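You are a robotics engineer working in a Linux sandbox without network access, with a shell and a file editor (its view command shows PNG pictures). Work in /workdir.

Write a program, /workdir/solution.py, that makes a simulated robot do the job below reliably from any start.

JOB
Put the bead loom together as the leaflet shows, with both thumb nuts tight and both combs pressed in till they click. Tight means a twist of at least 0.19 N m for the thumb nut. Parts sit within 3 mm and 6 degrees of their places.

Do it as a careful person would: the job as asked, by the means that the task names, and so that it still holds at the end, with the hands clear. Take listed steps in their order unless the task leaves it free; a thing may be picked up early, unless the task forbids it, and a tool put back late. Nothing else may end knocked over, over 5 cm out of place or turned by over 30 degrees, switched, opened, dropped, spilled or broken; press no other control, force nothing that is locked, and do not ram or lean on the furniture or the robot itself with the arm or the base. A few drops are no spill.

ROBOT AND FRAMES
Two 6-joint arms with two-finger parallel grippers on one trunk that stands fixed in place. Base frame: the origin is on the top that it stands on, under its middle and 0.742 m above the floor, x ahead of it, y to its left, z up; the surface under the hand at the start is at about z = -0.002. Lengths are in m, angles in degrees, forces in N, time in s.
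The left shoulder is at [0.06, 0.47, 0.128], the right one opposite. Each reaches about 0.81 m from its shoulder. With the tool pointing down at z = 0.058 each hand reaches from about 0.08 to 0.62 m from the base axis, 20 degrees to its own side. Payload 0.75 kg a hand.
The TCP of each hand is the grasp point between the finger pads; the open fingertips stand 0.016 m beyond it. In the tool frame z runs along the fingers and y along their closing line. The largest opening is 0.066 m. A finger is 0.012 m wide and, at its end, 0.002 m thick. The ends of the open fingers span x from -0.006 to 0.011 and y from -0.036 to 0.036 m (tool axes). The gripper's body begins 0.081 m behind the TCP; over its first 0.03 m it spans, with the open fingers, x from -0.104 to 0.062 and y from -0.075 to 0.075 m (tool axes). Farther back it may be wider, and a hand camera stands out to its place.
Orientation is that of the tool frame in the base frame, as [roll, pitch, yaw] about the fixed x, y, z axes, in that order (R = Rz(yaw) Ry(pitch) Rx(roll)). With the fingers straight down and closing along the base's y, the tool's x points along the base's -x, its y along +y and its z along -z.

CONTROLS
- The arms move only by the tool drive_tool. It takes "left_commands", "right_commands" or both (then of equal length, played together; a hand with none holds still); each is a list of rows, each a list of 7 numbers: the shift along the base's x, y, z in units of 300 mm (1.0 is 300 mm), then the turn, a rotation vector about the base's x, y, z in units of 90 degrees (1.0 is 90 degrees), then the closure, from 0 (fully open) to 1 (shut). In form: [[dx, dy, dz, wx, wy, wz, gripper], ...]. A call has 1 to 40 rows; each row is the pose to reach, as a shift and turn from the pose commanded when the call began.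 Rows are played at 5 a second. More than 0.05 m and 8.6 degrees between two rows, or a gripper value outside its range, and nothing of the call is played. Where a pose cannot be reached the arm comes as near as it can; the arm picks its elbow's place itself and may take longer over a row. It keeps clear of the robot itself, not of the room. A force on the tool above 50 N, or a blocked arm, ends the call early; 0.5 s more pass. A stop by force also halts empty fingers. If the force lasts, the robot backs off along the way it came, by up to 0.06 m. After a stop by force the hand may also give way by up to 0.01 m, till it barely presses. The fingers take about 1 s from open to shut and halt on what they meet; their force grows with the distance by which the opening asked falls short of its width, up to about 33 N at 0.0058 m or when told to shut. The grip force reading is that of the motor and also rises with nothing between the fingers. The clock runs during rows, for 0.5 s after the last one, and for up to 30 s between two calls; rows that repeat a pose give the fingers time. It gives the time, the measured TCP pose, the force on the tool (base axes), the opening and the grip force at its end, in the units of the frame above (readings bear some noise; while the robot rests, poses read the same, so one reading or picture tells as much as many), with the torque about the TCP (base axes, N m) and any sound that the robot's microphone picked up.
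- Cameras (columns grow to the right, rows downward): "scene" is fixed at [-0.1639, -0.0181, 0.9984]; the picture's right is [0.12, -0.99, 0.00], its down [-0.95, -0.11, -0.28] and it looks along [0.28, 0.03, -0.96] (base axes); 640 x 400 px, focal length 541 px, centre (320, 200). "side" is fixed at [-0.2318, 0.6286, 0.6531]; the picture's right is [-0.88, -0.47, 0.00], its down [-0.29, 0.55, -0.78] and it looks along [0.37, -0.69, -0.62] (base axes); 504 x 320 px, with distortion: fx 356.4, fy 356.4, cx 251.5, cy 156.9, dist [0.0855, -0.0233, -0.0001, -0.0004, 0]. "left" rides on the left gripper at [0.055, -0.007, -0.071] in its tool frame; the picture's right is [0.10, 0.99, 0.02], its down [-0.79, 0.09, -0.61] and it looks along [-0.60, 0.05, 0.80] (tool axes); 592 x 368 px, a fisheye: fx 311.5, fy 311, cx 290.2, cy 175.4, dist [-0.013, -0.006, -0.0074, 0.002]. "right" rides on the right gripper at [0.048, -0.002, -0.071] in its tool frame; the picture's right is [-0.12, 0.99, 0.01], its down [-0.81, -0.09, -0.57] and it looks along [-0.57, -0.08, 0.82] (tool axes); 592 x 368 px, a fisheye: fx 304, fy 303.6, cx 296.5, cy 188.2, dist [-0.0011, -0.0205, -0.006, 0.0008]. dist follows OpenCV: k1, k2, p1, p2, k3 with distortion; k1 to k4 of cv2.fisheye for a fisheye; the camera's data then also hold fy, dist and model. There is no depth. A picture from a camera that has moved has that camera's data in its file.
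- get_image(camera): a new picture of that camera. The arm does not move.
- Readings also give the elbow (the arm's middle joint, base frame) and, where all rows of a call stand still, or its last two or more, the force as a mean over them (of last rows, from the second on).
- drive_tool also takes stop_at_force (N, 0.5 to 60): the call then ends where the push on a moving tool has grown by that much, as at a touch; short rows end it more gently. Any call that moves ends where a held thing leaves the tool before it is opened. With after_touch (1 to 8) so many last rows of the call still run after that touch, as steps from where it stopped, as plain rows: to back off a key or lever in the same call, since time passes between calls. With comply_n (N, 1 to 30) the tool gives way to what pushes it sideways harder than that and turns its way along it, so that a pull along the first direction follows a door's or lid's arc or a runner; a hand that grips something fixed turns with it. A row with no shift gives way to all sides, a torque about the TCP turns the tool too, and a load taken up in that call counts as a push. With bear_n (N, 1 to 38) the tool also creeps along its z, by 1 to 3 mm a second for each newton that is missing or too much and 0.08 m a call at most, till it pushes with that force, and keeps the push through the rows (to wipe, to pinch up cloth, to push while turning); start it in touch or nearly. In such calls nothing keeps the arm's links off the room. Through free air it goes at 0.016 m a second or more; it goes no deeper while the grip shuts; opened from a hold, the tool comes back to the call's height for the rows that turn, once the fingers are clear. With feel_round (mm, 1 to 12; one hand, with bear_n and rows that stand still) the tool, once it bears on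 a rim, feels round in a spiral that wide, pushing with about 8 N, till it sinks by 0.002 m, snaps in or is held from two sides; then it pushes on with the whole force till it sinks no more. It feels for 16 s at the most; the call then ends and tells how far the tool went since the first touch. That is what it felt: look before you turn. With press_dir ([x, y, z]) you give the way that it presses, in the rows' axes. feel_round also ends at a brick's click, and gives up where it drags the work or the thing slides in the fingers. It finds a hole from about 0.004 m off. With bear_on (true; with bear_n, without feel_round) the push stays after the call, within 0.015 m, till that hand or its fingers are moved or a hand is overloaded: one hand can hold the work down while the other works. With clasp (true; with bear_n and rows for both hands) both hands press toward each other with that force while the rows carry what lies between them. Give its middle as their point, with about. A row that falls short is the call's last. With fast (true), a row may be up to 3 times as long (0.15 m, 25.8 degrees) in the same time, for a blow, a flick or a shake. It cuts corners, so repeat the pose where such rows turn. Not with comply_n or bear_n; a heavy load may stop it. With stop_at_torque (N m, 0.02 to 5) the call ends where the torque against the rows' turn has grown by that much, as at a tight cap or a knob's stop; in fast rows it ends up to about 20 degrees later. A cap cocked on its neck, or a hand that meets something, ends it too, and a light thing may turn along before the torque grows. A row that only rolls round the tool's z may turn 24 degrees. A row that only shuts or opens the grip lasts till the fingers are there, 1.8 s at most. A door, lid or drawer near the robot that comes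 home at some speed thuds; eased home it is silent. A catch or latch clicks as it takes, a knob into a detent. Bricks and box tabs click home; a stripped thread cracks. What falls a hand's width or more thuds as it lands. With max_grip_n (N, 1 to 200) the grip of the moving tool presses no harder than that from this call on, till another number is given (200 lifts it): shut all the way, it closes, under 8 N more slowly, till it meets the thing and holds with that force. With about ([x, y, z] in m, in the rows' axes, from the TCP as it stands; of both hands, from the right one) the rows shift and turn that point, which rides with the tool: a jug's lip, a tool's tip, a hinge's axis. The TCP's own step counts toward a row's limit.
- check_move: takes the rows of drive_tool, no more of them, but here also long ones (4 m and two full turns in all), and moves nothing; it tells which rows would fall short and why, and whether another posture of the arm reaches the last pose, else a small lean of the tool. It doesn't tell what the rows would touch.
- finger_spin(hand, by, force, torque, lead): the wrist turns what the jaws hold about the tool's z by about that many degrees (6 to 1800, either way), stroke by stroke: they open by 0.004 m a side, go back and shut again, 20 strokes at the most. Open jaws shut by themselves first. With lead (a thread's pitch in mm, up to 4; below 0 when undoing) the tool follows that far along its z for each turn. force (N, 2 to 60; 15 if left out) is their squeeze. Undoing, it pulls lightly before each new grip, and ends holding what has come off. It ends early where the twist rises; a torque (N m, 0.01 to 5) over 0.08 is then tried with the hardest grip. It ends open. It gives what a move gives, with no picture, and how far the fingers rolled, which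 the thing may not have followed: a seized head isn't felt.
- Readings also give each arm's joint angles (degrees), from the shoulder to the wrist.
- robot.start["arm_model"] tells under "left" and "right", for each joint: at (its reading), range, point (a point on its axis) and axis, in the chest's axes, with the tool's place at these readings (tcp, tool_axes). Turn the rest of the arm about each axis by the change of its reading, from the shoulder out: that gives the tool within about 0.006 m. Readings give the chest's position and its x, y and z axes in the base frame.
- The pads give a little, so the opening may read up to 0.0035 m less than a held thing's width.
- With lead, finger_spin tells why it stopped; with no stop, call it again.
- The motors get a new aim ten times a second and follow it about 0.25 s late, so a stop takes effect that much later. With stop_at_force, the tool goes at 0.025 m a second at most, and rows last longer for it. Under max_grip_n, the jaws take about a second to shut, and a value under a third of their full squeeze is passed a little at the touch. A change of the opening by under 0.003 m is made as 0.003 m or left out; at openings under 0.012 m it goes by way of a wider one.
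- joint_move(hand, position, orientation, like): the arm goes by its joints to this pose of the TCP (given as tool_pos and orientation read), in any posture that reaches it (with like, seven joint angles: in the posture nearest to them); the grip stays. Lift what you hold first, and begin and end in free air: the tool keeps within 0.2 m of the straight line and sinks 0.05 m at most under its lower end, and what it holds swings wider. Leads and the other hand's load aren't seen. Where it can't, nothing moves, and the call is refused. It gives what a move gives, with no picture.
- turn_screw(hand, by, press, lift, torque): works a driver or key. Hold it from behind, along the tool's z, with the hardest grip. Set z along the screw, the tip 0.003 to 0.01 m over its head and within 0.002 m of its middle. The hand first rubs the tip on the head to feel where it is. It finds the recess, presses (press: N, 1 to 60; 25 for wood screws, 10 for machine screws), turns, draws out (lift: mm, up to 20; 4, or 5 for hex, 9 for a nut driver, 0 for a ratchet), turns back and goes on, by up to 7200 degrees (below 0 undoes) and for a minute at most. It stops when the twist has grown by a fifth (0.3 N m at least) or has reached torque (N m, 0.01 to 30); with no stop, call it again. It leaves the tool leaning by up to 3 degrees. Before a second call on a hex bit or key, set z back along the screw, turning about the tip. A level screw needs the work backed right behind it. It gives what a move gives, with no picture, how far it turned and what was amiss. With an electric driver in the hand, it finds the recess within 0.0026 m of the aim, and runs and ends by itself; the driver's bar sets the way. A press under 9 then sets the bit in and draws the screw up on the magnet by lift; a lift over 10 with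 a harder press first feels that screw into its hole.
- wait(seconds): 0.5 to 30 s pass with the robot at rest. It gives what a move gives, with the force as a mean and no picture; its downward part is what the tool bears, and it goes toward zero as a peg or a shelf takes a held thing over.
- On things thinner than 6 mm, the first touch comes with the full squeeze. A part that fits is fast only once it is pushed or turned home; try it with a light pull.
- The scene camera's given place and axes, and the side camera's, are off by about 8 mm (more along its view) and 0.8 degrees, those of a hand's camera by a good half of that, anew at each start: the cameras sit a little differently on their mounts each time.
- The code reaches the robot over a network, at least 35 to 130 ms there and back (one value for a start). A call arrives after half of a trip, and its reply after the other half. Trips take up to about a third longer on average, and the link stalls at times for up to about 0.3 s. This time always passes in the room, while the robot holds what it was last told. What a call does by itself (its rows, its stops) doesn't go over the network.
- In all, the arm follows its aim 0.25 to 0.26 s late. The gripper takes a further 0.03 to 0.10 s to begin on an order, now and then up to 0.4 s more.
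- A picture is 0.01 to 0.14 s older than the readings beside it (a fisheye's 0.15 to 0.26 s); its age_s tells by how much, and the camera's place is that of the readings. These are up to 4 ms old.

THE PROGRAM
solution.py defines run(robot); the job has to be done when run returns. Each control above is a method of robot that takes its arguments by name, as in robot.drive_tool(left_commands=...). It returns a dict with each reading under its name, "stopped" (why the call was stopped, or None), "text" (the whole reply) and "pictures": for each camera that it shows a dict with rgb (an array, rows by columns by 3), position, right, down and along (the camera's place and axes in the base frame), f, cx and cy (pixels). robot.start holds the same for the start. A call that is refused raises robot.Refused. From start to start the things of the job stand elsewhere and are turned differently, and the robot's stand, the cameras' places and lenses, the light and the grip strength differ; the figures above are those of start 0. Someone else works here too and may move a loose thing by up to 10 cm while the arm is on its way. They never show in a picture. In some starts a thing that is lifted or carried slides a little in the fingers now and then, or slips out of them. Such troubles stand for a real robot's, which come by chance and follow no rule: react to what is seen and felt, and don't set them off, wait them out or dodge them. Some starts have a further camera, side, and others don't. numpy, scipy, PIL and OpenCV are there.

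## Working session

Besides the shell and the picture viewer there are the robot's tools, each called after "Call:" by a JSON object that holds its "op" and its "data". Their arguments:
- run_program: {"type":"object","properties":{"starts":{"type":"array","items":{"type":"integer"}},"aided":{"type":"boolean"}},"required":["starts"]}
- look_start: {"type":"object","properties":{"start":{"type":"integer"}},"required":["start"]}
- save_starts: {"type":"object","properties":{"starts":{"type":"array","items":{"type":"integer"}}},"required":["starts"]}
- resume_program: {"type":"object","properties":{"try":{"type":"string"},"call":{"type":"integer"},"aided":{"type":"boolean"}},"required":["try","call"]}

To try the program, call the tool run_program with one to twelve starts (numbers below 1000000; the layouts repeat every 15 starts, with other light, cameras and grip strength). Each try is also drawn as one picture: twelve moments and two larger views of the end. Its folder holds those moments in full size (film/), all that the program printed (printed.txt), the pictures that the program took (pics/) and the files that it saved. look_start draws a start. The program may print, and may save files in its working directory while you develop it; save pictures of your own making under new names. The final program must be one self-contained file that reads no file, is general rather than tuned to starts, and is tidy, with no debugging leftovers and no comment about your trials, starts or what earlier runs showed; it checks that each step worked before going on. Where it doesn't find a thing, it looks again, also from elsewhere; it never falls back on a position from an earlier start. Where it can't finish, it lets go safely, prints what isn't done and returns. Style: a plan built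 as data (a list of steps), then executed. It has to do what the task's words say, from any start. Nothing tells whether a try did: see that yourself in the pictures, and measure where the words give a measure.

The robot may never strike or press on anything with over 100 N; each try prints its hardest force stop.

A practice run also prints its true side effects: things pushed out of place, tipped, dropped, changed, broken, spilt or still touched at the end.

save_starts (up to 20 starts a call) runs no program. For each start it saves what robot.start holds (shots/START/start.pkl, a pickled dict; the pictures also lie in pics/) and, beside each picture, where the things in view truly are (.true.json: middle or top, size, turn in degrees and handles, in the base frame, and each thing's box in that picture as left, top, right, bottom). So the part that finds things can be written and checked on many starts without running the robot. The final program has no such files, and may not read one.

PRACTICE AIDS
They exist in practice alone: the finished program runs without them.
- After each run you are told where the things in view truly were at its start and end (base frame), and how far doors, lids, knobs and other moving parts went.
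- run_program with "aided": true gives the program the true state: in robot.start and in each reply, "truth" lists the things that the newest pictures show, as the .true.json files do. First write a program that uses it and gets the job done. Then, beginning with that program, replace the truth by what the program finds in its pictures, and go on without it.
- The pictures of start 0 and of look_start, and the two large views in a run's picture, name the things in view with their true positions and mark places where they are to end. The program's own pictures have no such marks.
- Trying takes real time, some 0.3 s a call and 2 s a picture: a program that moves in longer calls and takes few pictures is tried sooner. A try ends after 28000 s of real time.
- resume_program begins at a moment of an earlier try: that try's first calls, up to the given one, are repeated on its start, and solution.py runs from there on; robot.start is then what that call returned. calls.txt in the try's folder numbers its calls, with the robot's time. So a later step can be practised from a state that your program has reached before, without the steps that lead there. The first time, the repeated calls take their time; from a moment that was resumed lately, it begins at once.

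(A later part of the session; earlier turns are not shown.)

```bash
cd /workdir && cat src/e_arm.py src/f_bench.py
```

```text
# ---------------------------------------------------------------- moving

class Trouble(Exception):
    """A step did not work out."""


class Lag:
    """Learns how far each joint's aim must lie beyond its goal.

    The unknowns: the offset of the commanded pose from the reckoned one (6), the joints' friction (6),
    the sag of shoulder and elbow (2) and what is left over near the present pose (6).
    """

    def __init__(self, chain):
        self.chain, self.belief = chain, Belief()
        self.offset = self.belief.allot(np.zeros(6))
        self.belief.allot(np.r_[0.25 * JOINT_STICK + 0.03, 0.04, 0.05])
        self.belief.mean[6:] = np.r_[JOINT_STICK, JOINT_SAG]
        self.local = self.belief.allot(np.zeros(6))
        self.restart(chain.zero)

    def terms(self, joints, wound):
        T, rates = self.chain.rates(joints)
        ways = inv(rates)
        return np.hstack([ways[:, :3], ways[:, 3:] @ T[:3, :3], np.diag(wound), np.diag(rates[2])[:, 1:3], np.eye(6)])

    def at(self, joints, wound):
        return self.terms(joints, wound) @ self.belief.mean

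    def restart(self, joints):
        """The robot has taken the measured pose as its command, less most of the sag."""
        T, rates = self.chain.rates(joints)
        step = -0.7 * rates[:, 1:3] @ (rates[2, 1:3] * JOINT_SAG)
        self.belief.forget(self.offset, [3, 3, 4, 0.4, 0.4, 0.2])
        self.belief.mean[self.offset] = np.r_[step[:3], step[3:] @ T[:3, :3]]

    def learn(self, aim, joints, wound, gone):
        belief, taut = self.belief, abs(wound) == 1
        belief.forget(self.local, JOINT_WANDER, np.exp(-0.15 - length(gone) / 25))
        terms = self.terms(joints, wound)[taut]
        scatter = terms @ belief.cov @ terms.T + np.diag(0.6 * JOINT_WANDER[taut]) ** 2
        gain, limit = belief.cov @ terms.T @ inv(scatter), 0.5 + 2 * np.sqrt(np.diag(scatter))
        belief.mean += gain @ np.clip((aim - joints)[taut] - terms @ belief.mean, -limit, limit)
        belief.cov -= gain @ terms @ belief.cov


class Arm:
    """One arm, moved in true coordinates with its joints' friction and sag allowed for."""

    def __init__(self, bench, side):
        world, start = bench.world, bench.robot.start
        self.bench, self.side, self.sign = bench, side, SIDES[side]
        self.chain = Chain(start, side)
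        self.wrist = Wrist(world, self.chain)
        self.aim = self.chain.zero
        self.lag, self.wound = Lag(self.chain), np.zeros(6)
        self.opening = self.width = FULL_OPENING
        self.push = self.twist = 0
        self.load = None
        world.cameras[side] = Frame(world)
        mount = inv(self.chain.tool) @ Picture(side, start["pictures"][side]).given
        world.cameras[side].put(self.wrist, mount, [3.5, 3, 5, 0.3, 0.3, 0.35])
        self.fingers = [Frame(world, finger_shape(sign), "finger") for sign in (-1, 1)]
        world.things += self.fingers

    @property
    def pose(self):
        return self.wrist.pose

    def note(self, reply):
        rough = np.array(reply[self.side + "_joint angles"])[self.chain.used]
        self.wrist.read(self.chain.solve(read_pose(reply, self.side), rough))
        self.width = reply[self.side + "_grip_width"] * 1000
        self.push, self.twist = reply[self.side + "_contact_force"][2], reply[self.side + "_moment"][2]
        for sign, finger in zip((-1, 1), self.fingers):
            finger.put(self.wrist, flat(y=sign * self.width / 2), [0, 0.05, 0, 0, 0, 0])

    def outward(self, point):
        """The level direction from the shoulder to a point."""
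        return unit((point - self.chain.points[0]) * [1, 1, 0])

    def easy_yaw(self, point):
        x, y, _ = self.outward(point)
        return np.arctan2(y, x) / RAD + 15 * self.sign

    def elbow_out(self, T):
        """Whether the elbow swings far out to the side, where no camera sees the room."""
        swing, lean = self.wrist.joints_for(T, self.wrist.joints)[:2] * RAD
        return -UPPER_ARM * np.sin(lean) * abs(np.sin(swing)) > ELBOW_ROOM

    def tucked(self, T):
        """T, leant outward as far as it takes to keep the elbow in."""
        step = np.r_[0, 0, 0, 2 * np.cross([0, 0, 1], self.outward(T[:3, 3]))]
        return next((nudged(T, k * step) for k in range(24) if not self.elbow_out(nudged(T, k * step))), T)

    def rows(self, aims):
        """The rows that lead from the present aim through these joint angles."""
        order, closure = self.chain.forward(self.aim)[0], float(np.clip(1 - self.opening / FULL_OPENING, 0, 1))
        steps = [step_between(order, self.chain.forward(aim)[0]) for aim in aims]
        return {self.side + "_commands": [(step / np.repeat([300, 90], 3)).tolist() + [closure] for step in steps]}

    def play(self, aims, **options):
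        """Aims the joints at these angles in turn, adding rows where two lie too far apart."""
        queue = []
        for a, b in zip([self.aim] + aims, aims):
            step = step_between(self.chain.forward(a)[0], self.chain.forward(b)[0]) / (3 if options.get("fast") else 1)
            queue += list(np.linspace(a, b, int(max(length(step[:3]) / 44, length(step[3:]) / 7.8)) + 2)[1:])
        while queue:
            batch = list(itertools.takewhile(lambda aim: abs(aim - self.aim)[[0, 3, 5]].sum() < 160, queue[:40]))
            reply = self.bench.call("drive_tool", **self.rows(batch), **options)
            self.aim, queue = batch[-1], queue[len(batch):]
            if reply["stopped"] or "feel_round" in options or "out of reach" in reply["text"]:
                self.aim, self.wound = self.wrist.joints, np.zeros(6)
                self.lag.restart(self.aim)
            if self.load and self.opening == 0 and (self.width < 1.5 or "left the tool" in reply["text"]):
                raise Trouble(f"the {self.load.name} slipped")
            if reply["stopped"] and "feel_round" not in options:
                raise Trouble(reply["stopped"])
        return reply

    def go(self, *goals, pace=30, swing=7, rest=1, free=True, using=WHOLE_ARM, point=PAD, **options):
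        """Moves along straight lines by pace and swing a row; a free move also learns the arm's lag."""
        here, aims = self.pose, []
        start = joints = self.wrist.joints
        kept = ~using * (self.aim - start - self.lag.at(start, self.wound))
        for goal in goals:
            step = step_between(here, goal)
            count = int(max(length(step[:3]) / pace, length(step[3:]) / swing)) + 1
            for i in range(count):
                before, T = joints, nudged(here, step * (i + 1) / count)
                joints = self.wrist.joints_for(T, joints, using, point)
                self.wound = using * np.clip(self.wound + 6 * (joints - before) / JOINT_STICK, -1, 1)
                aims.append(joints + kept + self.lag.at(joints, self.wound))
            here = goal
        self.play(aims + aims[-1:] * rest, **options)
        if free and self.push > 22:
            raise Trouble("the hand met something")
        if free:
            self.bench.log("short", step_between(self.pose, here)[:3])
            self.lag.learn(self.aim, self.wrist.joints, self.wound, joints - start)

    def way_to(self, goal):
        """Poses on the straight line to goal, turning the way round that the wrist allows."""
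        start, end = self.wrist.joints, self.wrist.joints_for(goal, self.wrist.joints)
        end[5] = wrap(end[5])
        count = int(max(length(goal[:3, 3] - self.pose[:3, 3]) / 29, abs(end - start)[3:].max() / 6.5)) + 1
        way = []
        for share in np.linspace(0, 1, count + 1)[:-1]:
            way.append(self.chain.forward(start + share * (end - start) + self.wrist.errors)[0])
            way[-1][:3, 3] = (1 - share) * self.pose[:3, 3] + share * goal[:3, 3]
        return way + [goal]

    def reaches(self, goal):
        if self.elbow_out(raised(goal, 20)):
            return False
        aims = [self.wrist.joints]
        for T in [level(T, 170) for T in self.way_to(goal)[::6]] + [goal @ flat(z=-50), raised(goal, -6)]:
            aims.append(self.wrist.joints_for(self.tucked(T), aims[-1]))
        return "short" not in self.bench.robot.check_move(**self.rows([aim + self.lag.at(aim, np.zeros(6)) for aim in aims[1:]]))["text"]

    def trim(self, goal, within, point=PAD):
        """Lines a point of the tool up with its place in goal; the wrist does it, as it sticks least."""
        for _ in range(5):
            miss, turn = apply(goal, point) - apply(self.pose, point), step_between(self.pose, goal)[5]
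            if length(miss[:2]) < within and abs(turn) < within:
                break
            self.go(goal, using=WRIST, point=point)

    def lower(self, goal, within):
        """Comes down to goal's height, going up again first if it has come too low."""
        for _ in range(3):
            if self.pose[2, 3] < goal[2, 3]:
                self.go(raised(goal, 10), free=False, rest=0)
            self.go(goal, pace=4)
            if abs(self.pose[2, 3] - goal[2, 3]) < within:
                break

    def sink(self, start, depth, exact=0, point=PAD):
        """Steps down from start till the hand bears; over the exact stretch the elbow, which strays most, rests."""
        for gone in np.arange(3, depth + 15, 3):
            before = self.pose[2, 3]
            using = NO_ELBOW if gone < exact else WHOLE_ARM
            self.go(raised(start, -gone), pace=2, free=False, using=using, point=point)
            self.bench.log("sink", start[2, 3] - self.pose[2, 3], (apply(self.pose, point) - apply(start, point))[:2])
            if before - self.pose[2, 3] < 1.2 and self.push > 8 or start[2, 3] - self.pose[2, 3] > depth + 2:
                break

    def press(self, force, point=PAD):
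        """Leans on a point of the tool, with each joint's share such that the force goes straight down."""
        levers = self.chain.rates(self.wrist.joints + self.wrist.errors, point)[1][2]
        self.play(list(np.linspace(self.aim, self.aim - levers * JOINT_GIVE * (force - self.push), 4)[1:]))

    def grip(self, opening, **options):
        self.opening = opening
        self.play([self.aim], **options)


# ---------------------------------------------------------------- finding things

class Bench:
    """The robot, its cameras and the things in front of it."""

    def __init__(self, robot):
        self.robot, self.world = robot, World()
        self.arms = {side: Arm(self, side) for side in SIDES}
        for arm in self.arms.values():
            arm.note(robot.start)
        self.table = Frame(self.world)
        self.table.put(None, flat(z=-3), [0, 0, 5, 0, 0, 0])
        self.base = self.add("base", base_shape(), [Rest(180)])
        self.boards = {side: self.add(side + " board", board_shape(sign), [Rest(180)]) for side, sign in SIDES.items()}
        self.parts = {}
        for side, (name, kind) in itertools.product(SIDES, KINDS.items()):
            if name != "spool" or side == "right":
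                part = self.parts[side, name] = self.add(f"{side} {name}", kind.shape, kind.rests)
                part.holder = self.base if kind.holder == "base" else self.parts[side, kind.holder]
                part.seat = flat(yaw=180 * (kind.holder == "base" and side == "right")) @ flat(*kind.seat)
                part.home = flat(*np.multiply(kind.home, [1, SIDES[side], 1, 1]))
                part.kind, part.seated, part.fast = kind, False, False

    def add(self, name, shape, rests):
        thing = Frame(self.world, shape, name, sized=True)
        thing.rests, thing.rest = rests, rests[0]
        self.world.things.append(thing)
        return thing

    def call(self, control, **arguments):
        """Uses a control, takes the readings and listens for a comb snapping in or popping out."""
        reply = getattr(self.robot, control)(**arguments)
        for side, arm in self.arms.items():
            arm.note(reply)
            for sound in re.findall(r"\b(?:snap|pop)\b", reply["text"].partition("heard:")[2]):
                if side + "_commands" in arguments:
                    self.parts[side, "comb"].fast = sound == "snap"
        return reply

    def picture(self, camera):
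        return Picture(camera, self.robot.get_image(camera=camera)["pictures"][camera])

    def family(self, root):
        """A thing and all that rests on it."""
        children = [thing for thing in self.world.things if thing.parent is root and not thing.lost]
        return [root] + [thing for child in children for thing in self.family(child)]

    def room(self, points, ignore=()):
        """How far each point is from the table and the things on it."""
        gaps = [thing.shape.distance(apply(inv(thing.pose), points) / thing.scale) * thing.scale
                for thing in self.family(self.table)[1:] if thing not in ignore]
        return np.min(gaps + [points[:, 2] - self.table.pose[2, 3]], axis=0)

    def candidates(self, picture, thing, centre, radius):
        """Rests and poses near centre in which a lost thing's edges meet the picture's, the best first."""
        camera, shape = self.world.cameras[picture.camera].pose, thing.shape
        eye, back = camera[:3, 3], inv(camera)
        pixel = length(eye - [*centre[:2], 20]) / picture.focal[0]
        slack = float(np.clip(round(shape.radius / pixel / 20), 1.5, 6))
        step = 1.6 * slack * pixel
        span = np.arange(0.5, radius / (14 * step) + 0.5) * 14 * step
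        tiles = [xy for xy in itertools.product(np.r_[-span, span], repeat=2) if length(xy) < radius + 10 * step]
        spots = centre[:2] + np.array(tiles)[:, None] + step * (np.argwhere(np.ones((14, 14))) - 6.5)
        spots = np.c_[spots.reshape(-1, 2), np.full(spots.size // 2, 110)]
        for _ in range(20):
            spots[:, 2] -= self.room(spots)
        tint = np.log(cv2.GaussianBlur(picture.rgb, (0, 0), 2 / pixel) + 12) @ np.float32([1, 0, -1])
        bare = picture.project(apply(back, np.c_[GRID[45:150:4, 50:350:4].reshape(-1, 2), np.zeros(27 * 75)]))
        grey = np.percentile(picture.sample(tint, bare[None, picture.shows(bare)]), 30)
        odd = 0.3 * abs(np.clip((tint - float(grey) - 0.2) / 0.15, 0, 1) - shape.warm)
        found = []
        for tile in np.split(spots, len(tiles)):
            tile = tile[picture.shows(picture.project(apply(back, tile))) & (length(tile[:, :2] - centre[:2]) < radius)]
            for rest in thing.rests if len(tile) else ():
                lying = shape.lying(rest.tipped(rest.angle))
                for yaw in np.arange(-0.5 * rest.period, 0.5 * rest.period, 1.4 * step / shape.radius / RAD):
                    T = flat(yaw=yaw + yaw_of(thing.pose)) @ lying
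                    seen_from = apply(inv(T), (eye - tile.mean(0)) / thing.scale)
                    points, steps, _ = shape.outline(seen_from)
                    weights = np.cumsum(length(np.cross(steps, unit(seen_from - points))))
                    some = np.searchsorted(weights, np.linspace(0, weights[-1], 130, endpoint=False))
                    some = some[~shape.hides(seen_from, points[some], -0.15)]
                    arms, tips = (apply(T, p[some]) * thing.scale for p in (points, points + 0.1 * steps))
                    near, far = (picture.project(apply(back, tile.mean(0) + p)) for p in (arms, tips))
                    pixels = picture.project(apply(back, (tile[:, None] + arms).reshape(-1, 3))).reshape(len(tile), -1, 2)
                    doubts = picture.sample(odd, 0.5 * (pixels + pixels.mean(1, keepdims=True))[:, ::4]).mean(1)
                    scores = picture.match(pixels, (far - near)[:, ::-1] * [1, -1], slack).mean(1) - doubts
                    T[:3, 3] = T[:3, 3] * thing.scale + tile[scores.argmax()]
                    found.append((scores.max(), rest, T, doubts[scores.argmax()]))
        best = []
        for _, rest, T, doubt in sorted(found, key=lambda entry: -entry[0])[:200]:
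            if all(rest != other or length(step_between(T, U) * np.repeat([1, 0.3], 3)) > 5 for other, U, _ in best):
                best.append((rest, T, doubt))
        return best

    def search(self, picture, thing, centre, radius):
        """Fits a lost thing to its candidates; gives merit, middle, rest and state of the filter, the best first."""
        before, results = self.world.save(), []
        known, back = Sketch(self.world, picture, self.world.solids()), inv(self.world.cameras[picture.camera].pose)
        small = [other for other in self.world.solids() if other.shape.radius < 50]
        picture.erase(known.pixels, known.normals, [
            picture.project(apply(back @ other.pose, np.vstack(other.shape.corners) * other.scale)) for other in small])
        for rest, T, doubt in self.candidates(picture, thing, centre, radius)[:14]:
            tumble = thing in self.parts.values()
            thing.put(self.table, self.table.view(T), np.zeros(6))
            thing.loosen([2, 2, 2, 4, 4, 4] if tumble else [6, 6, 0, 0, 0, 3], thing.shape.middle)
            thing.lost = False
            merit = self.world.fit(picture, self.family(thing), least=0.2, count=2)
            thing.lost = True
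            points = apply(thing.pose, thing.points)
            unlikely = (self.room(points) < -2.5) + 0.5 * tumble * ~picture.shows(picture.project(apply(back, points)))
            chance = 1.6 / np.sqrt(sum(member.shown for member in self.family(thing)) + 5)
            results.append((merit - doubt - 0.5 * unlikely.mean() - chance, thing.middle, rest, self.world.save()))
            self.world.restore(before)
        return sorted(results, key=lambda result: -result[0])

    def wood_map(self, picture):
        """A plan of the table: 1 where the picture shows wood, -1 where table, 0 where neither."""
        points = np.c_[GRID.reshape(-1, 2), np.full(GRID[..., 0].size, self.table.pose[2, 3] + 14)]
        pixels = picture.project(apply(inv(self.world.cameras[picture.camera].pose), points))
        shown = picture.shows(pixels).reshape(GRID.shape[:2])
        colour = np.log(picture.sample(cv2.GaussianBlur(picture.rgb, (0, 0), 1), pixels.reshape(GRID.shape)) + 12)
        light, warmth = colour.mean(2), colour[..., 0] - colour[..., 2]
        middle = shown & (abs(GRID[..., 0] - 150) < 170) & (abs(GRID[..., 1]) < 350)
        bare = middle & (light > np.percentile(light[middle], 60))
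        bare &= warmth <= np.median(warmth[bare])
        wood = np.clip((warmth - np.median(warmth[bare]) - 0.25) / 0.1, -1, 1)
        return np.float32(wood * shown * ((wood > 0) | (light > np.median(light[bare]) - 0.45)))

    @staticmethod
    def slab_on(plan, half, yaws, region):
        """The best place and turn of a wooden slab with these half sides, and how well it fits."""
        span = np.arange(-70, 71) * CELL
        xs, ys = np.meshgrid(span, span, indexing="ij")
        best = (-np.inf, None)
        for yaw in yaws:
            c, s = np.cos(yaw * RAD), np.sin(yaw * RAD)
            out = np.maximum(abs(c * xs + s * ys) - half[0], abs(c * ys - s * xs) - half[1])
            kernel = np.clip(-out / CELL, -1, 1) * np.where(out < -15, 0.5, out < 12)
            scores = np.where(region, cv2.filter2D(plan, -1, kernel / abs(kernel).sum(), borderType=0), -1)
            cell = np.unravel_index(scores.argmax(), scores.shape)
            if scores[cell] > best[0]:
                best = (scores[cell], flat(*GRID[cell], 0, yaw))
        return best

    def survey(self):
        """Finds the boards and the base in the scene camera's picture."""
        world, start = self.world, self.robot.start
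        picture = Picture("scene", start["pictures"]["scene"])
        world.cameras["scene"] = Frame(world)
        world.cameras["scene"].put(None, picture.given, [6, 6, 10, 0.5, 0.5, 0.5])
        plan = self.wood_map(picture)
        ahead = abs(GRID[..., 0] - 170) < 130
        found = []
        for size in np.arange(0.88, 1.13, 0.04):
            boards = {side: self.slab_on(plan, size * np.array([120, 75]), range(-30, 31, 3),
                                         ahead & (abs(GRID[..., 1] - 280 * sign) < 110)) for side, sign in SIDES.items()}
            found.append((sum(score for score, _ in boards.values()), size, boards))
        _, size, boards = max(found, key=lambda entry: entry[0])
        world.forget(slice(0, 1), [0.03])
        world.mean[0] = size - 1
        for side, (_, place) in boards.items():
            self.boards[side].put(self.table, place, [15, 15, 0, 0, 0, 3])
            local = apply(inv(place), np.dstack([GRID, 0 * plan]))
            plan[(abs(local[..., 0]) < 124 * size) & (abs(local[..., 1]) < 79 * size)] = -0.5
        score, place = self.slab_on(plan, size * np.array([150, 45]), range(40, 141, 2), ahead & (abs(GRID[..., 1]) < 150))
        self.base.put(self.table, place, [15, 15, 0, 0, 0, 4])
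        for (side, _), part in self.parts.items():
            part.put(self.boards[side], part.home, [0.3, 0.3, 0, 0, 0, 0.3])
        for root in (*self.boards.values(), self.base):
            world.fit(picture, self.family(root))
        for side, arm in self.arms.items():
            world.fit(Picture(side, start["pictures"][side]), arm.fingers)


CELL = 2.5
GRID = np.dstack(np.meshgrid(np.arange(-100, 450, CELL), np.arange(-500, 500, CELL), indexing="ij"))
```

```bash
cd /workdir && cat src/a_geom.py src/b_shape.py src/c_models.py
```

```text
"""Puts the bead loom together: ends, thumb nuts, combs, rollers and spool.

Edge models of the parts are fitted to the pictures. One Kalman filter holds the places of
all things, their common size and the errors of the cameras and arms. Lengths are in mm,
angles in degrees, and poses are 4 x 4 matrices in the base frame.
"""
import itertools
import re
from typing import NamedTuple

import cv2
import numpy as np
from scipy.spatial import ConvexHull
from scipy.spatial.transform import Rotation

SIDES = {"right": -1, "left": 1}
RAD = np.pi / 180
WHOLE_ARM, NO_ELBOW, WRIST = np.array([[1, 1, 1, 1, 1, 1], [0, 1, 0, 1, 1, 1], [0, 0, 0, 1, 1, 1]], bool)


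# ---------------------------------------------------------------- geometry

def pose(shift=(0, 0, 0), turn=(0, 0, 0)):
    """The pose with this position and this rotation vector."""
    T = np.eye(4)
    T[:3, :3] = cv2.Rodrigues(np.asarray(turn, float) * RAD)[0]
    T[:3, 3] = shift
    return T


def flat(x=0, y=0, z=0, yaw=0):
    return pose((x, y, z), (0, 0, yaw))


def inv(T):
    return np.linalg.inv(T)


def apply(T, points):
    return np.asarray(points, float) @ T[:3, :3].T + T[:3, 3]


def nudged(T, step):
    """T shifted by step[:3] and turned about its own origin by step[3:], in the outer axes."""
    out = pose(turn=step[3:]) @ T
    out[:3, 3] = T[:3, 3] + step[:3]
    return out


def raised(T, height):
    return flat(z=height) @ T


def level(T, height):
    return raised(T, height - T[2, 3])


def step_between(A, B):
    """The step for which nudged(A, step) is B."""
    turn = Rotation.from_matrix(B[:3, :3] @ A[:3, :3].T).as_rotvec() / RAD
    return np.r_[B[:3, 3] - A[:3, 3], turn]


def length(v):
    return np.linalg.norm(v, axis=-1)


def unit(v):
    return v / np.maximum(length(v), 1e-9)[..., None]


def wrap(angle, period=360):
    return (angle + period / 2) % period - period / 2


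def yaw_of(T):
    return np.arctan2(-T[0, 1], T[1, 1]) / RAD


def tilt_of(T):
    return np.arccos(np.clip(T[2, 2], -1, 1)) / RAD


def turn_twists(axes, points):
    """Twists (velocity at the origin, spin), one column for each degree about an axis."""
    return RAD * np.hstack([np.cross(points, axes), axes]).T


def free_twists(axes, origin):
    """Twists of the six numbers of a step that is taken at origin, along the columns of axes."""
    return np.hstack([np.vstack([axes, np.zeros((3, 3))]), turn_twists(axes.T, origin)])


def read_pose(reply, side):
    T = pose(np.multiply(reply[side + "_tool_pos"], 1000))
    T[:3, :3] = Rotation.from_euler("xyz", reply[side + "_orientation"], degrees=True).as_matrix()
    return T


class Chain:
    """The kinematics of one arm."""

    def __init__(self, start, side):
        model = start["arm_model"][side]
        chest = pose(np.multiply(start["chest position"], 1000))
        chest[:3, :3] = np.transpose(start["chest axes"])
        self.used = length(model["axis"]) > 0.5
        self.zero = np.array(model["at"])[self.used]
        self.points = apply(chest, np.multiply(model["point"], 1000))[self.used]
        self.axes = unit(np.array(model["axis"])[self.used]) @ chest[:3, :3].T
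        self.tool = read_pose(start, side)

    def forward(self, joints):
        """The tool's pose and the twists of the joints."""
        T, axes, points = np.eye(4), [], []
        for angle, axis, point in zip(joints - self.zero, self.axes, self.points):
            axes.append(T[:3, :3] @ axis)
            points.append(apply(T, point))
            T = T @ pose(point, axis * angle) @ pose(-point)
        return T @ self.tool, turn_twists(np.array(axes), np.array(points))

    def rates(self, joints, point=(0, 0, 0)):
        """The tool's pose, and the step of a point of the tool for a degree of each joint."""
        T, twists = self.forward(joints)
        return T, np.vstack([twists[:3] + np.cross(twists[3:].T, apply(T, point)).T, twists[3:] / RAD])

    def solve(self, target, joints, using=WHOLE_ARM, point=(0, 0, 0)):
        """Joint angles for a pose, near the given ones.

        With fewer joints in use only the yaw and the place of a point are met; the wrist alone leaves its height free.
        """
        joints, wanted = np.array(joints, float), np.array([1, 1, using[1], using[2], using[2], 1])
        for _ in range(40):
            T, rates = self.rates(joints, point)
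            rates *= np.outer(wanted, using)
            miss = step_between(T @ pose(point), target @ pose(point))
            step = np.linalg.solve(rates.T @ rates + 1e-4 * np.eye(6), rates.T @ miss)
            joints += step / max(1, abs(step).max() / 20)
            if abs(step).max() < 1e-3:
                break
        return joints


# ---------------------------------------------------------------- shapes

class Shape:
    """Convex solids, which hide things, and sampled edges, which a camera may see; wood and brass are warm."""

    def __init__(self, spacing=1.5, warm=True):
        self.spacing, self.warm = spacing, warm
        self.solids, self.corners, self.edges, self.rods = [], [], [], []

    def solid(self, corners):
        self.corners.append(np.array(corners, float))
        self.solids.append(np.unique(ConvexHull(corners).equations.round(5), axis=0))

    def path(self, *points):
        for a, b in zip(np.array(points[:-1], float), np.array(points[1:], float)):
            count = max(1, int(length(b - a) / self.spacing))
            along = (np.arange(count)[:, None] + 0.5) / count
            self.edges.append((a + along * (b - a), np.tile((b - a) / count, (count, 1))))

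    def frame(self, xs, ys, z):
        self.path(*[(xs[i], ys[j], z) for i, j in ((0, 0), (1, 0), (1, 1), (0, 1), (0, 0))])

    def box(self, xs, ys, zs, edges=True):
        self.solid(list(itertools.product(xs, ys, zs)))
        if edges:
            for z in zs:
                self.frame(xs, ys, z)
            for x, y in itertools.product(xs, ys):
                self.path((x, y, zs[0]), (x, y, zs[1]))

    @staticmethod
    def circle(count, axis):
        angle = np.arange(count) * 2 * np.pi / count
        return np.roll(np.c_[0 * angle, np.cos(angle), np.sin(angle)], axis, axis=1)

    def ring(self, centre, radius, axis=2):
        count = 16 if radius < 6 else 48
        out = self.circle(count, axis)
        steps = np.cross(np.eye(3)[axis], out) * radius * 2 * np.pi / count
        self.edges += zip(np.split(centre + out * radius, 4), np.split(steps, 4))

    def rod(self, a, b, radius, rims=(True, True)):
        a, b = np.array(a, float), np.array(b, float)
        axis = int(np.argmax(abs(b - a)))
        self.solid(np.vstack([end + radius * self.circle(16, axis) for end in (a, b)]))
        self.rods.append((a, b, radius))
        for end in itertools.compress((a, b), rims):
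            self.ring(end, radius, axis)

    def lying(self, turn):
        """The pose with this turn in which the shape lies on z = 0 with its middle over the origin."""
        corners = apply(turn, np.vstack(self.corners))
        low, high = corners.min(0), corners.max(0)
        return pose([*-(low + high)[:2] / 2, -low[2]]) @ turn

    @property
    def middle(self):
        corners = np.vstack(self.corners)
        return (corners.min(0) + corners.max(0)) / 2

    @property
    def radius(self):
        return length(np.vstack(self.corners) - self.middle).max()

    def outline(self, eye):
        """The edges as seen from eye: points, steps to their neighbours, and edge numbers."""
        edges = list(self.edges)
        for a, b, radius in self.rods:
            axis = unit(b - a)
            out = eye - a - axis * ((eye - a) @ axis)
            near = min(radius / max(length(out), 1e-6), 1)
            flanks = Shape()
            for sign in (-1, 1):
                aside = radius * (near * unit(out) + sign * np.sqrt(1 - near ** 2) * np.cross(axis, unit(out)))
                flanks.path(a + aside, b + aside)
            edges += flanks.edges
        numbers = np.repeat(np.arange(len(edges)), [len(points) for points, _ in edges])
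        return np.vstack([e[0] for e in edges]), np.vstack([e[1] for e in edges]), numbers

    def hides(self, eye, points, margin):
        """Which points lie behind the solids, grown by margin."""
        hidden = np.zeros(len(points), bool)
        for planes in self.solids:
            start = points @ planes[:, :3].T + planes[:, 3] - margin
            rate = (eye - points) @ planes[:, :3].T + 1e-12
            cut = -start / rate
            hidden |= np.where(rate < 0, cut, 0).max(1) < np.where(rate > 0, cut, 1).min(1)
        return hidden

    def distance(self, points):
        """A lower bound of each point's distance from the solids; below zero inside."""
        return np.min([(points @ planes[:, :3].T + planes[:, 3]).max(1) for planes in self.solids], axis=0)


# ---------------------------------------------------------------- the kit, at nominal size

DOWN = pose(turn=(0, 180, 0))
FINGERTIP = 16
PAD, TIP = np.array([4.5, 0, 11]), np.array([4.5, 0, FINGERTIP])
FULL_OPENING = 66
BASE_TOP, BOARD_TOP, FOOT_TOP, POST_TOP, COMB_TOP = 18.7, 11.8, 7.6, 59.9, 22.5
STUD, STUD_TOP, DOWEL, END_MIDDLE, SLOT = 50, 35.8, 120, 91, 6.3


def base_shape():
    shape = Shape(4)
    shape.box((-149.9, 149.9), (-44.85, 44.85), (0, 17.3))
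    shape.rod((0, 0, BASE_TOP), (0, 0, 46.6), 2.4)
    for sign in (-1, 1):
        shape.rod((sign * STUD, 0, BASE_TOP), (sign * STUD, 0, STUD_TOP - 0.6), 3)
        shape.rod((sign * DOWEL, 0, BASE_TOP), (sign * DOWEL, 0, 24.6), 2.85)
    return shape


def board_shape(sign):
    shape = Shape(4)
    shape.box((-119.8, 119.8), (-74.8, 74.8), (0, BOARD_TOP))
    shape.box((-88, -72), (-65 * sign, -5 * sign), (BOARD_TOP, 18))
    for side in (-1, 1):
        shape.box((-12, 12), (42 * sign + 9.3 * side, 42 * sign + 13.3 * side), (BOARD_TOP, 16.7), edges=False)
    return shape


def end_shape():
    shape = Shape()
    front, back, cheek, notch = -0.8, 14.3, 45.4, 31.3
    shape.box((-56, 56), (-21.9, 21.9), (0, FOOT_TOP), edges=False)
    shape.box((front, back), (-28, 28), (0, POST_TOP), edges=False)
    shape.frame((front, back), (-28, 28), POST_TOP)
    shape.frame((SLOT - 3.05, SLOT + 3), (-24.05, 24.05), POST_TOP)
    shape.frame((-56, front), (-21.9, 21.9), FOOT_TOP)
    shape.ring((STUD - END_MIDDLE, 0, FOOT_TOP), 3.25)
    shape.ring((DOWEL - END_MIDDLE, 0, FOOT_TOP), 3.5)
    shape.path((front, -21.9, 0), (-56, -21.9, 0), (-56, 21.9, 0), (front, 21.9, 0))
    shape.path((back, -22, FOOT_TOP), (56, -22, FOOT_TOP), (56, 22, FOOT_TOP), (back, 22, FOOT_TOP))
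    shape.path((56, -28, 0), (56, 28, 0))
    for sign in (-1, 1):
        inner, outer = 22.1 * sign, 28 * sign
        for xs, top in (((back, 39.3), cheek), ((39.3, 48.1), notch), ((48.1, 56), cheek)):
            shape.box(xs, (inner, outer), (0, top), edges=False)
        for y in (inner, outer):
            shape.path((back, y, cheek), (39.3, y, cheek), (39.3, y, notch), (48.1, y, notch),
                       (48.1, y, cheek), (56, y, cheek), (56, y, FOOT_TOP))
        for x in (39.3, 48.1, 56):
            shape.path((x, inner, cheek), (x, outer, cheek))
        shape.path((front, outer, POST_TOP), (front, outer, 0), (56, outer, 0))
        shape.path((back, outer, POST_TOP), (back, outer, cheek))
        shape.path((-56, 21.9 * sign, 0), (-56, 21.9 * sign, FOOT_TOP))
    return shape


def nut_shape():
    shape = Shape()
    shape.rod((0, 0, 0), (0, 0, 5.7), 7.7, rims=(True, False))
    shape.rod((0, 0, 5.7), (0, 0, 13), 12.8)
    shape.rod((0, 0, 13), (0, 0, 14.2), 12, rims=(False, True))
    for z in (0, 14.2):
        shape.ring((0, 0, z), 4)
    return shape


def comb_shape():
    shape = Shape(warm=False)
    shape.box((-2.4, 2.4), (-22.8, 22.8), (0, 16.5))
    shape.box((-2.45, 2.45), (-22.5, 22.5), (16.5, COMB_TOP), edges=False)
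    shape.frame((-2.45, 2.45), (-22.5, 22.5), COMB_TOP)
    for y in np.linspace(-21.45, 21.45, 40):
        shape.path((-1.5, y, COMB_TOP), (1.5, y, COMB_TOP))
    return shape


def roller_shape():
    shape = Shape()
    shape.rod((0, -21.2, 0), (0, 21.2, 0), 9.85)
    for sign in (-1, 1):
        shape.rod((0, 21.2 * sign, 0), (0, 30 * sign, 0), 3.85, rims=(False, True))
    return shape


def spool_shape():
    shape = Shape(warm=False)
    shape.rod((0, 0, 3), (0, 0, 36.9), 12.7)
    for face, inner in ((0, 3), (39.9, 36.9)):
        shape.rod((0, 0, face), (0, 0, inner), 14)
        shape.ring((0, 0, face), 2.85)
    return shape


def finger_shape(sign):
    """One finger in the tool's axes, its gripping face at y = 0."""
    shape, mirror = Shape(), np.array([1, sign, 1])
    tip = [(0.2, 0, FINGERTIP), (10.2, 0, FINGERTIP), (10.2, 1.35, FINGERTIP), (0.2, 1.35, FINGERTIP)]
    shape.path(*mirror * [(-12.3, 3.44, -18.6), *tip[:3], (15.8, 12, -10.6)])
    shape.solid(mirror * (tip + list(itertools.product((-25, 25), (7, 29.3), [-54]))))
    knuckle = ((6, -36), (30, -36), (42, -48), (42, -70), (6, -70))
    shape.solid(mirror * [(x, y, z) for x in (-5, 24) for y, z in knuckle])
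    return shape


def hand_points(opening):
    """Points on the outside of a hand, in the tool's axes."""
    share = np.linspace(0, 1, 15)[:, None, None]
    tip = np.array([(x, y, FINGERTIP) for x in (0, 5, 10.2) for y in (0, 1.5)])
    root = np.array([(x, y, -54) for x in (-25, 0, 25) for y in (7, 29.3)])
    knuckle = [(x, y, z) for x in (-5, 24) for y, z in ((30, -36), (42, -48))]
    finger = np.vstack([*(tip + share * (root - tip)), knuckle]) + [0, opening / 2, 0]
    body = [(x, y, -81) for x in range(-104, 63, 15) for y in range(-75, 76, 15) if abs(x) < 40 or abs(y) < 40]
    camera = itertools.product((40, 55, 70), (-20, 0, 20), [-62])
    return np.vstack([finger, finger * [1, -1, 1], body, list(camera)])


class Rest(NamedTuple):
    """A way for a thing to lie: tipped about its axis 0 or 1, along which the fingers close."""
    period: float       # the turn about the vertical after which it looks the same
    grip: tuple = ()
    width: float = 0
    axis: int = 0
    angle: float = 0
    righted: float = 0  # the angle at which it is let go after it is taken up

    def tipped(self, angle):
        return pose(turn=np.eye(3)[self.axis] * angle)


class Kind(NamedTuple):
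    """A kind of part. Its first rest is the upright one."""
    shape: Shape
    home: tuple     # place and turn on the left parts board
    holder: str
    seat: tuple     # place on the holder, on the loom's left side
    entry: float    # height over the seat at the first touch
    perch: float    # height over the seat at which it is let go
    twins: list     # the turns after which it is the same
    rests: tuple


def twins(yaws, spins=(0,)):
    return [flat(yaw=yaw) @ pose(turn=(0, spin, 0)) for yaw in yaws for spin in spins]


ROUND = twins(range(0, 360, 10))
KINDS = {
    "end": Kind(end_shape(), (41, -35, BOARD_TOP, 0), "base", (END_MIDDLE, 0, BASE_TOP), 17.6, 0, twins([0]),
                (Rest(360, (6.7, 0, 45), 15), Rest(360, (6.7, 10, 49), 15, 0, 90, 20),
                 Rest(360, (6.7, -10, 49), 15, 0, -90, -20))),
    "nut": Kind(nut_shape(), (-85, 42, 16, 0), "end", (STUD - END_MIDDLE, 0, FOOT_TOP), 10.4, 5.8, ROUND,
                (Rest(1, (0, 0, 6.5), 25), Rest(360, (0, 0, 9), 25, 0, 90, 25), Rest(1, (0, 0, 8), 25, 0, 180, 102))),
    "comb": Kind(comb_shape(), (-80, -35, BOARD_TOP, 0), "end", (SLOT, 0, POST_TOP - 6.3), 6.3, 0.5, twins([0, 180]),
                 (Rest(180, (0, 0, 16), 5), Rest(360, (-4.5, 0, 15), 45, 1, 90))),
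    "roller": Kind(roller_shape(), (0, 42, 21.8, 90), "end", (43.7, 0, 35.5), 18.5, 0, twins([0, 180], range(-25, 26, 5)),
                   (Rest(180, (0, 0, 1.2), 20),)),
    "spool": Kind(spool_shape(), (85, 42, BOARD_TOP, 0), "base", (0, 0, BASE_TOP), 31.5, 0, ROUND,
                  (Rest(1, (0, 0, 22), 26), Rest(180, (0, 0, 22), 26, 0, 90, 18))),
}

JOINT_DRIFT = np.array([0.3, 0.5, 0.6, 0.5, 0.6, 0.4])
JOINT_PLAY = np.array([0.15, 0.1, 0.1, 0.2, 0.2, 0.2])
JOINT_STICK = np.array([0.1, 0.9, 0.42, 0.13, 0.22, 0.12])
JOINT_WANDER = np.array([0.12, 0.25, 0.2, 0.16, 0.22, 0.2])
JOINT_SAG = np.array([0.155, 0.06])
JOINT_GIVE = np.array([0.009, 0.009, 0.009, 0.12, 0.12, 0])
UPPER_ARM, ELBOW_ROOM = 300, 118
```

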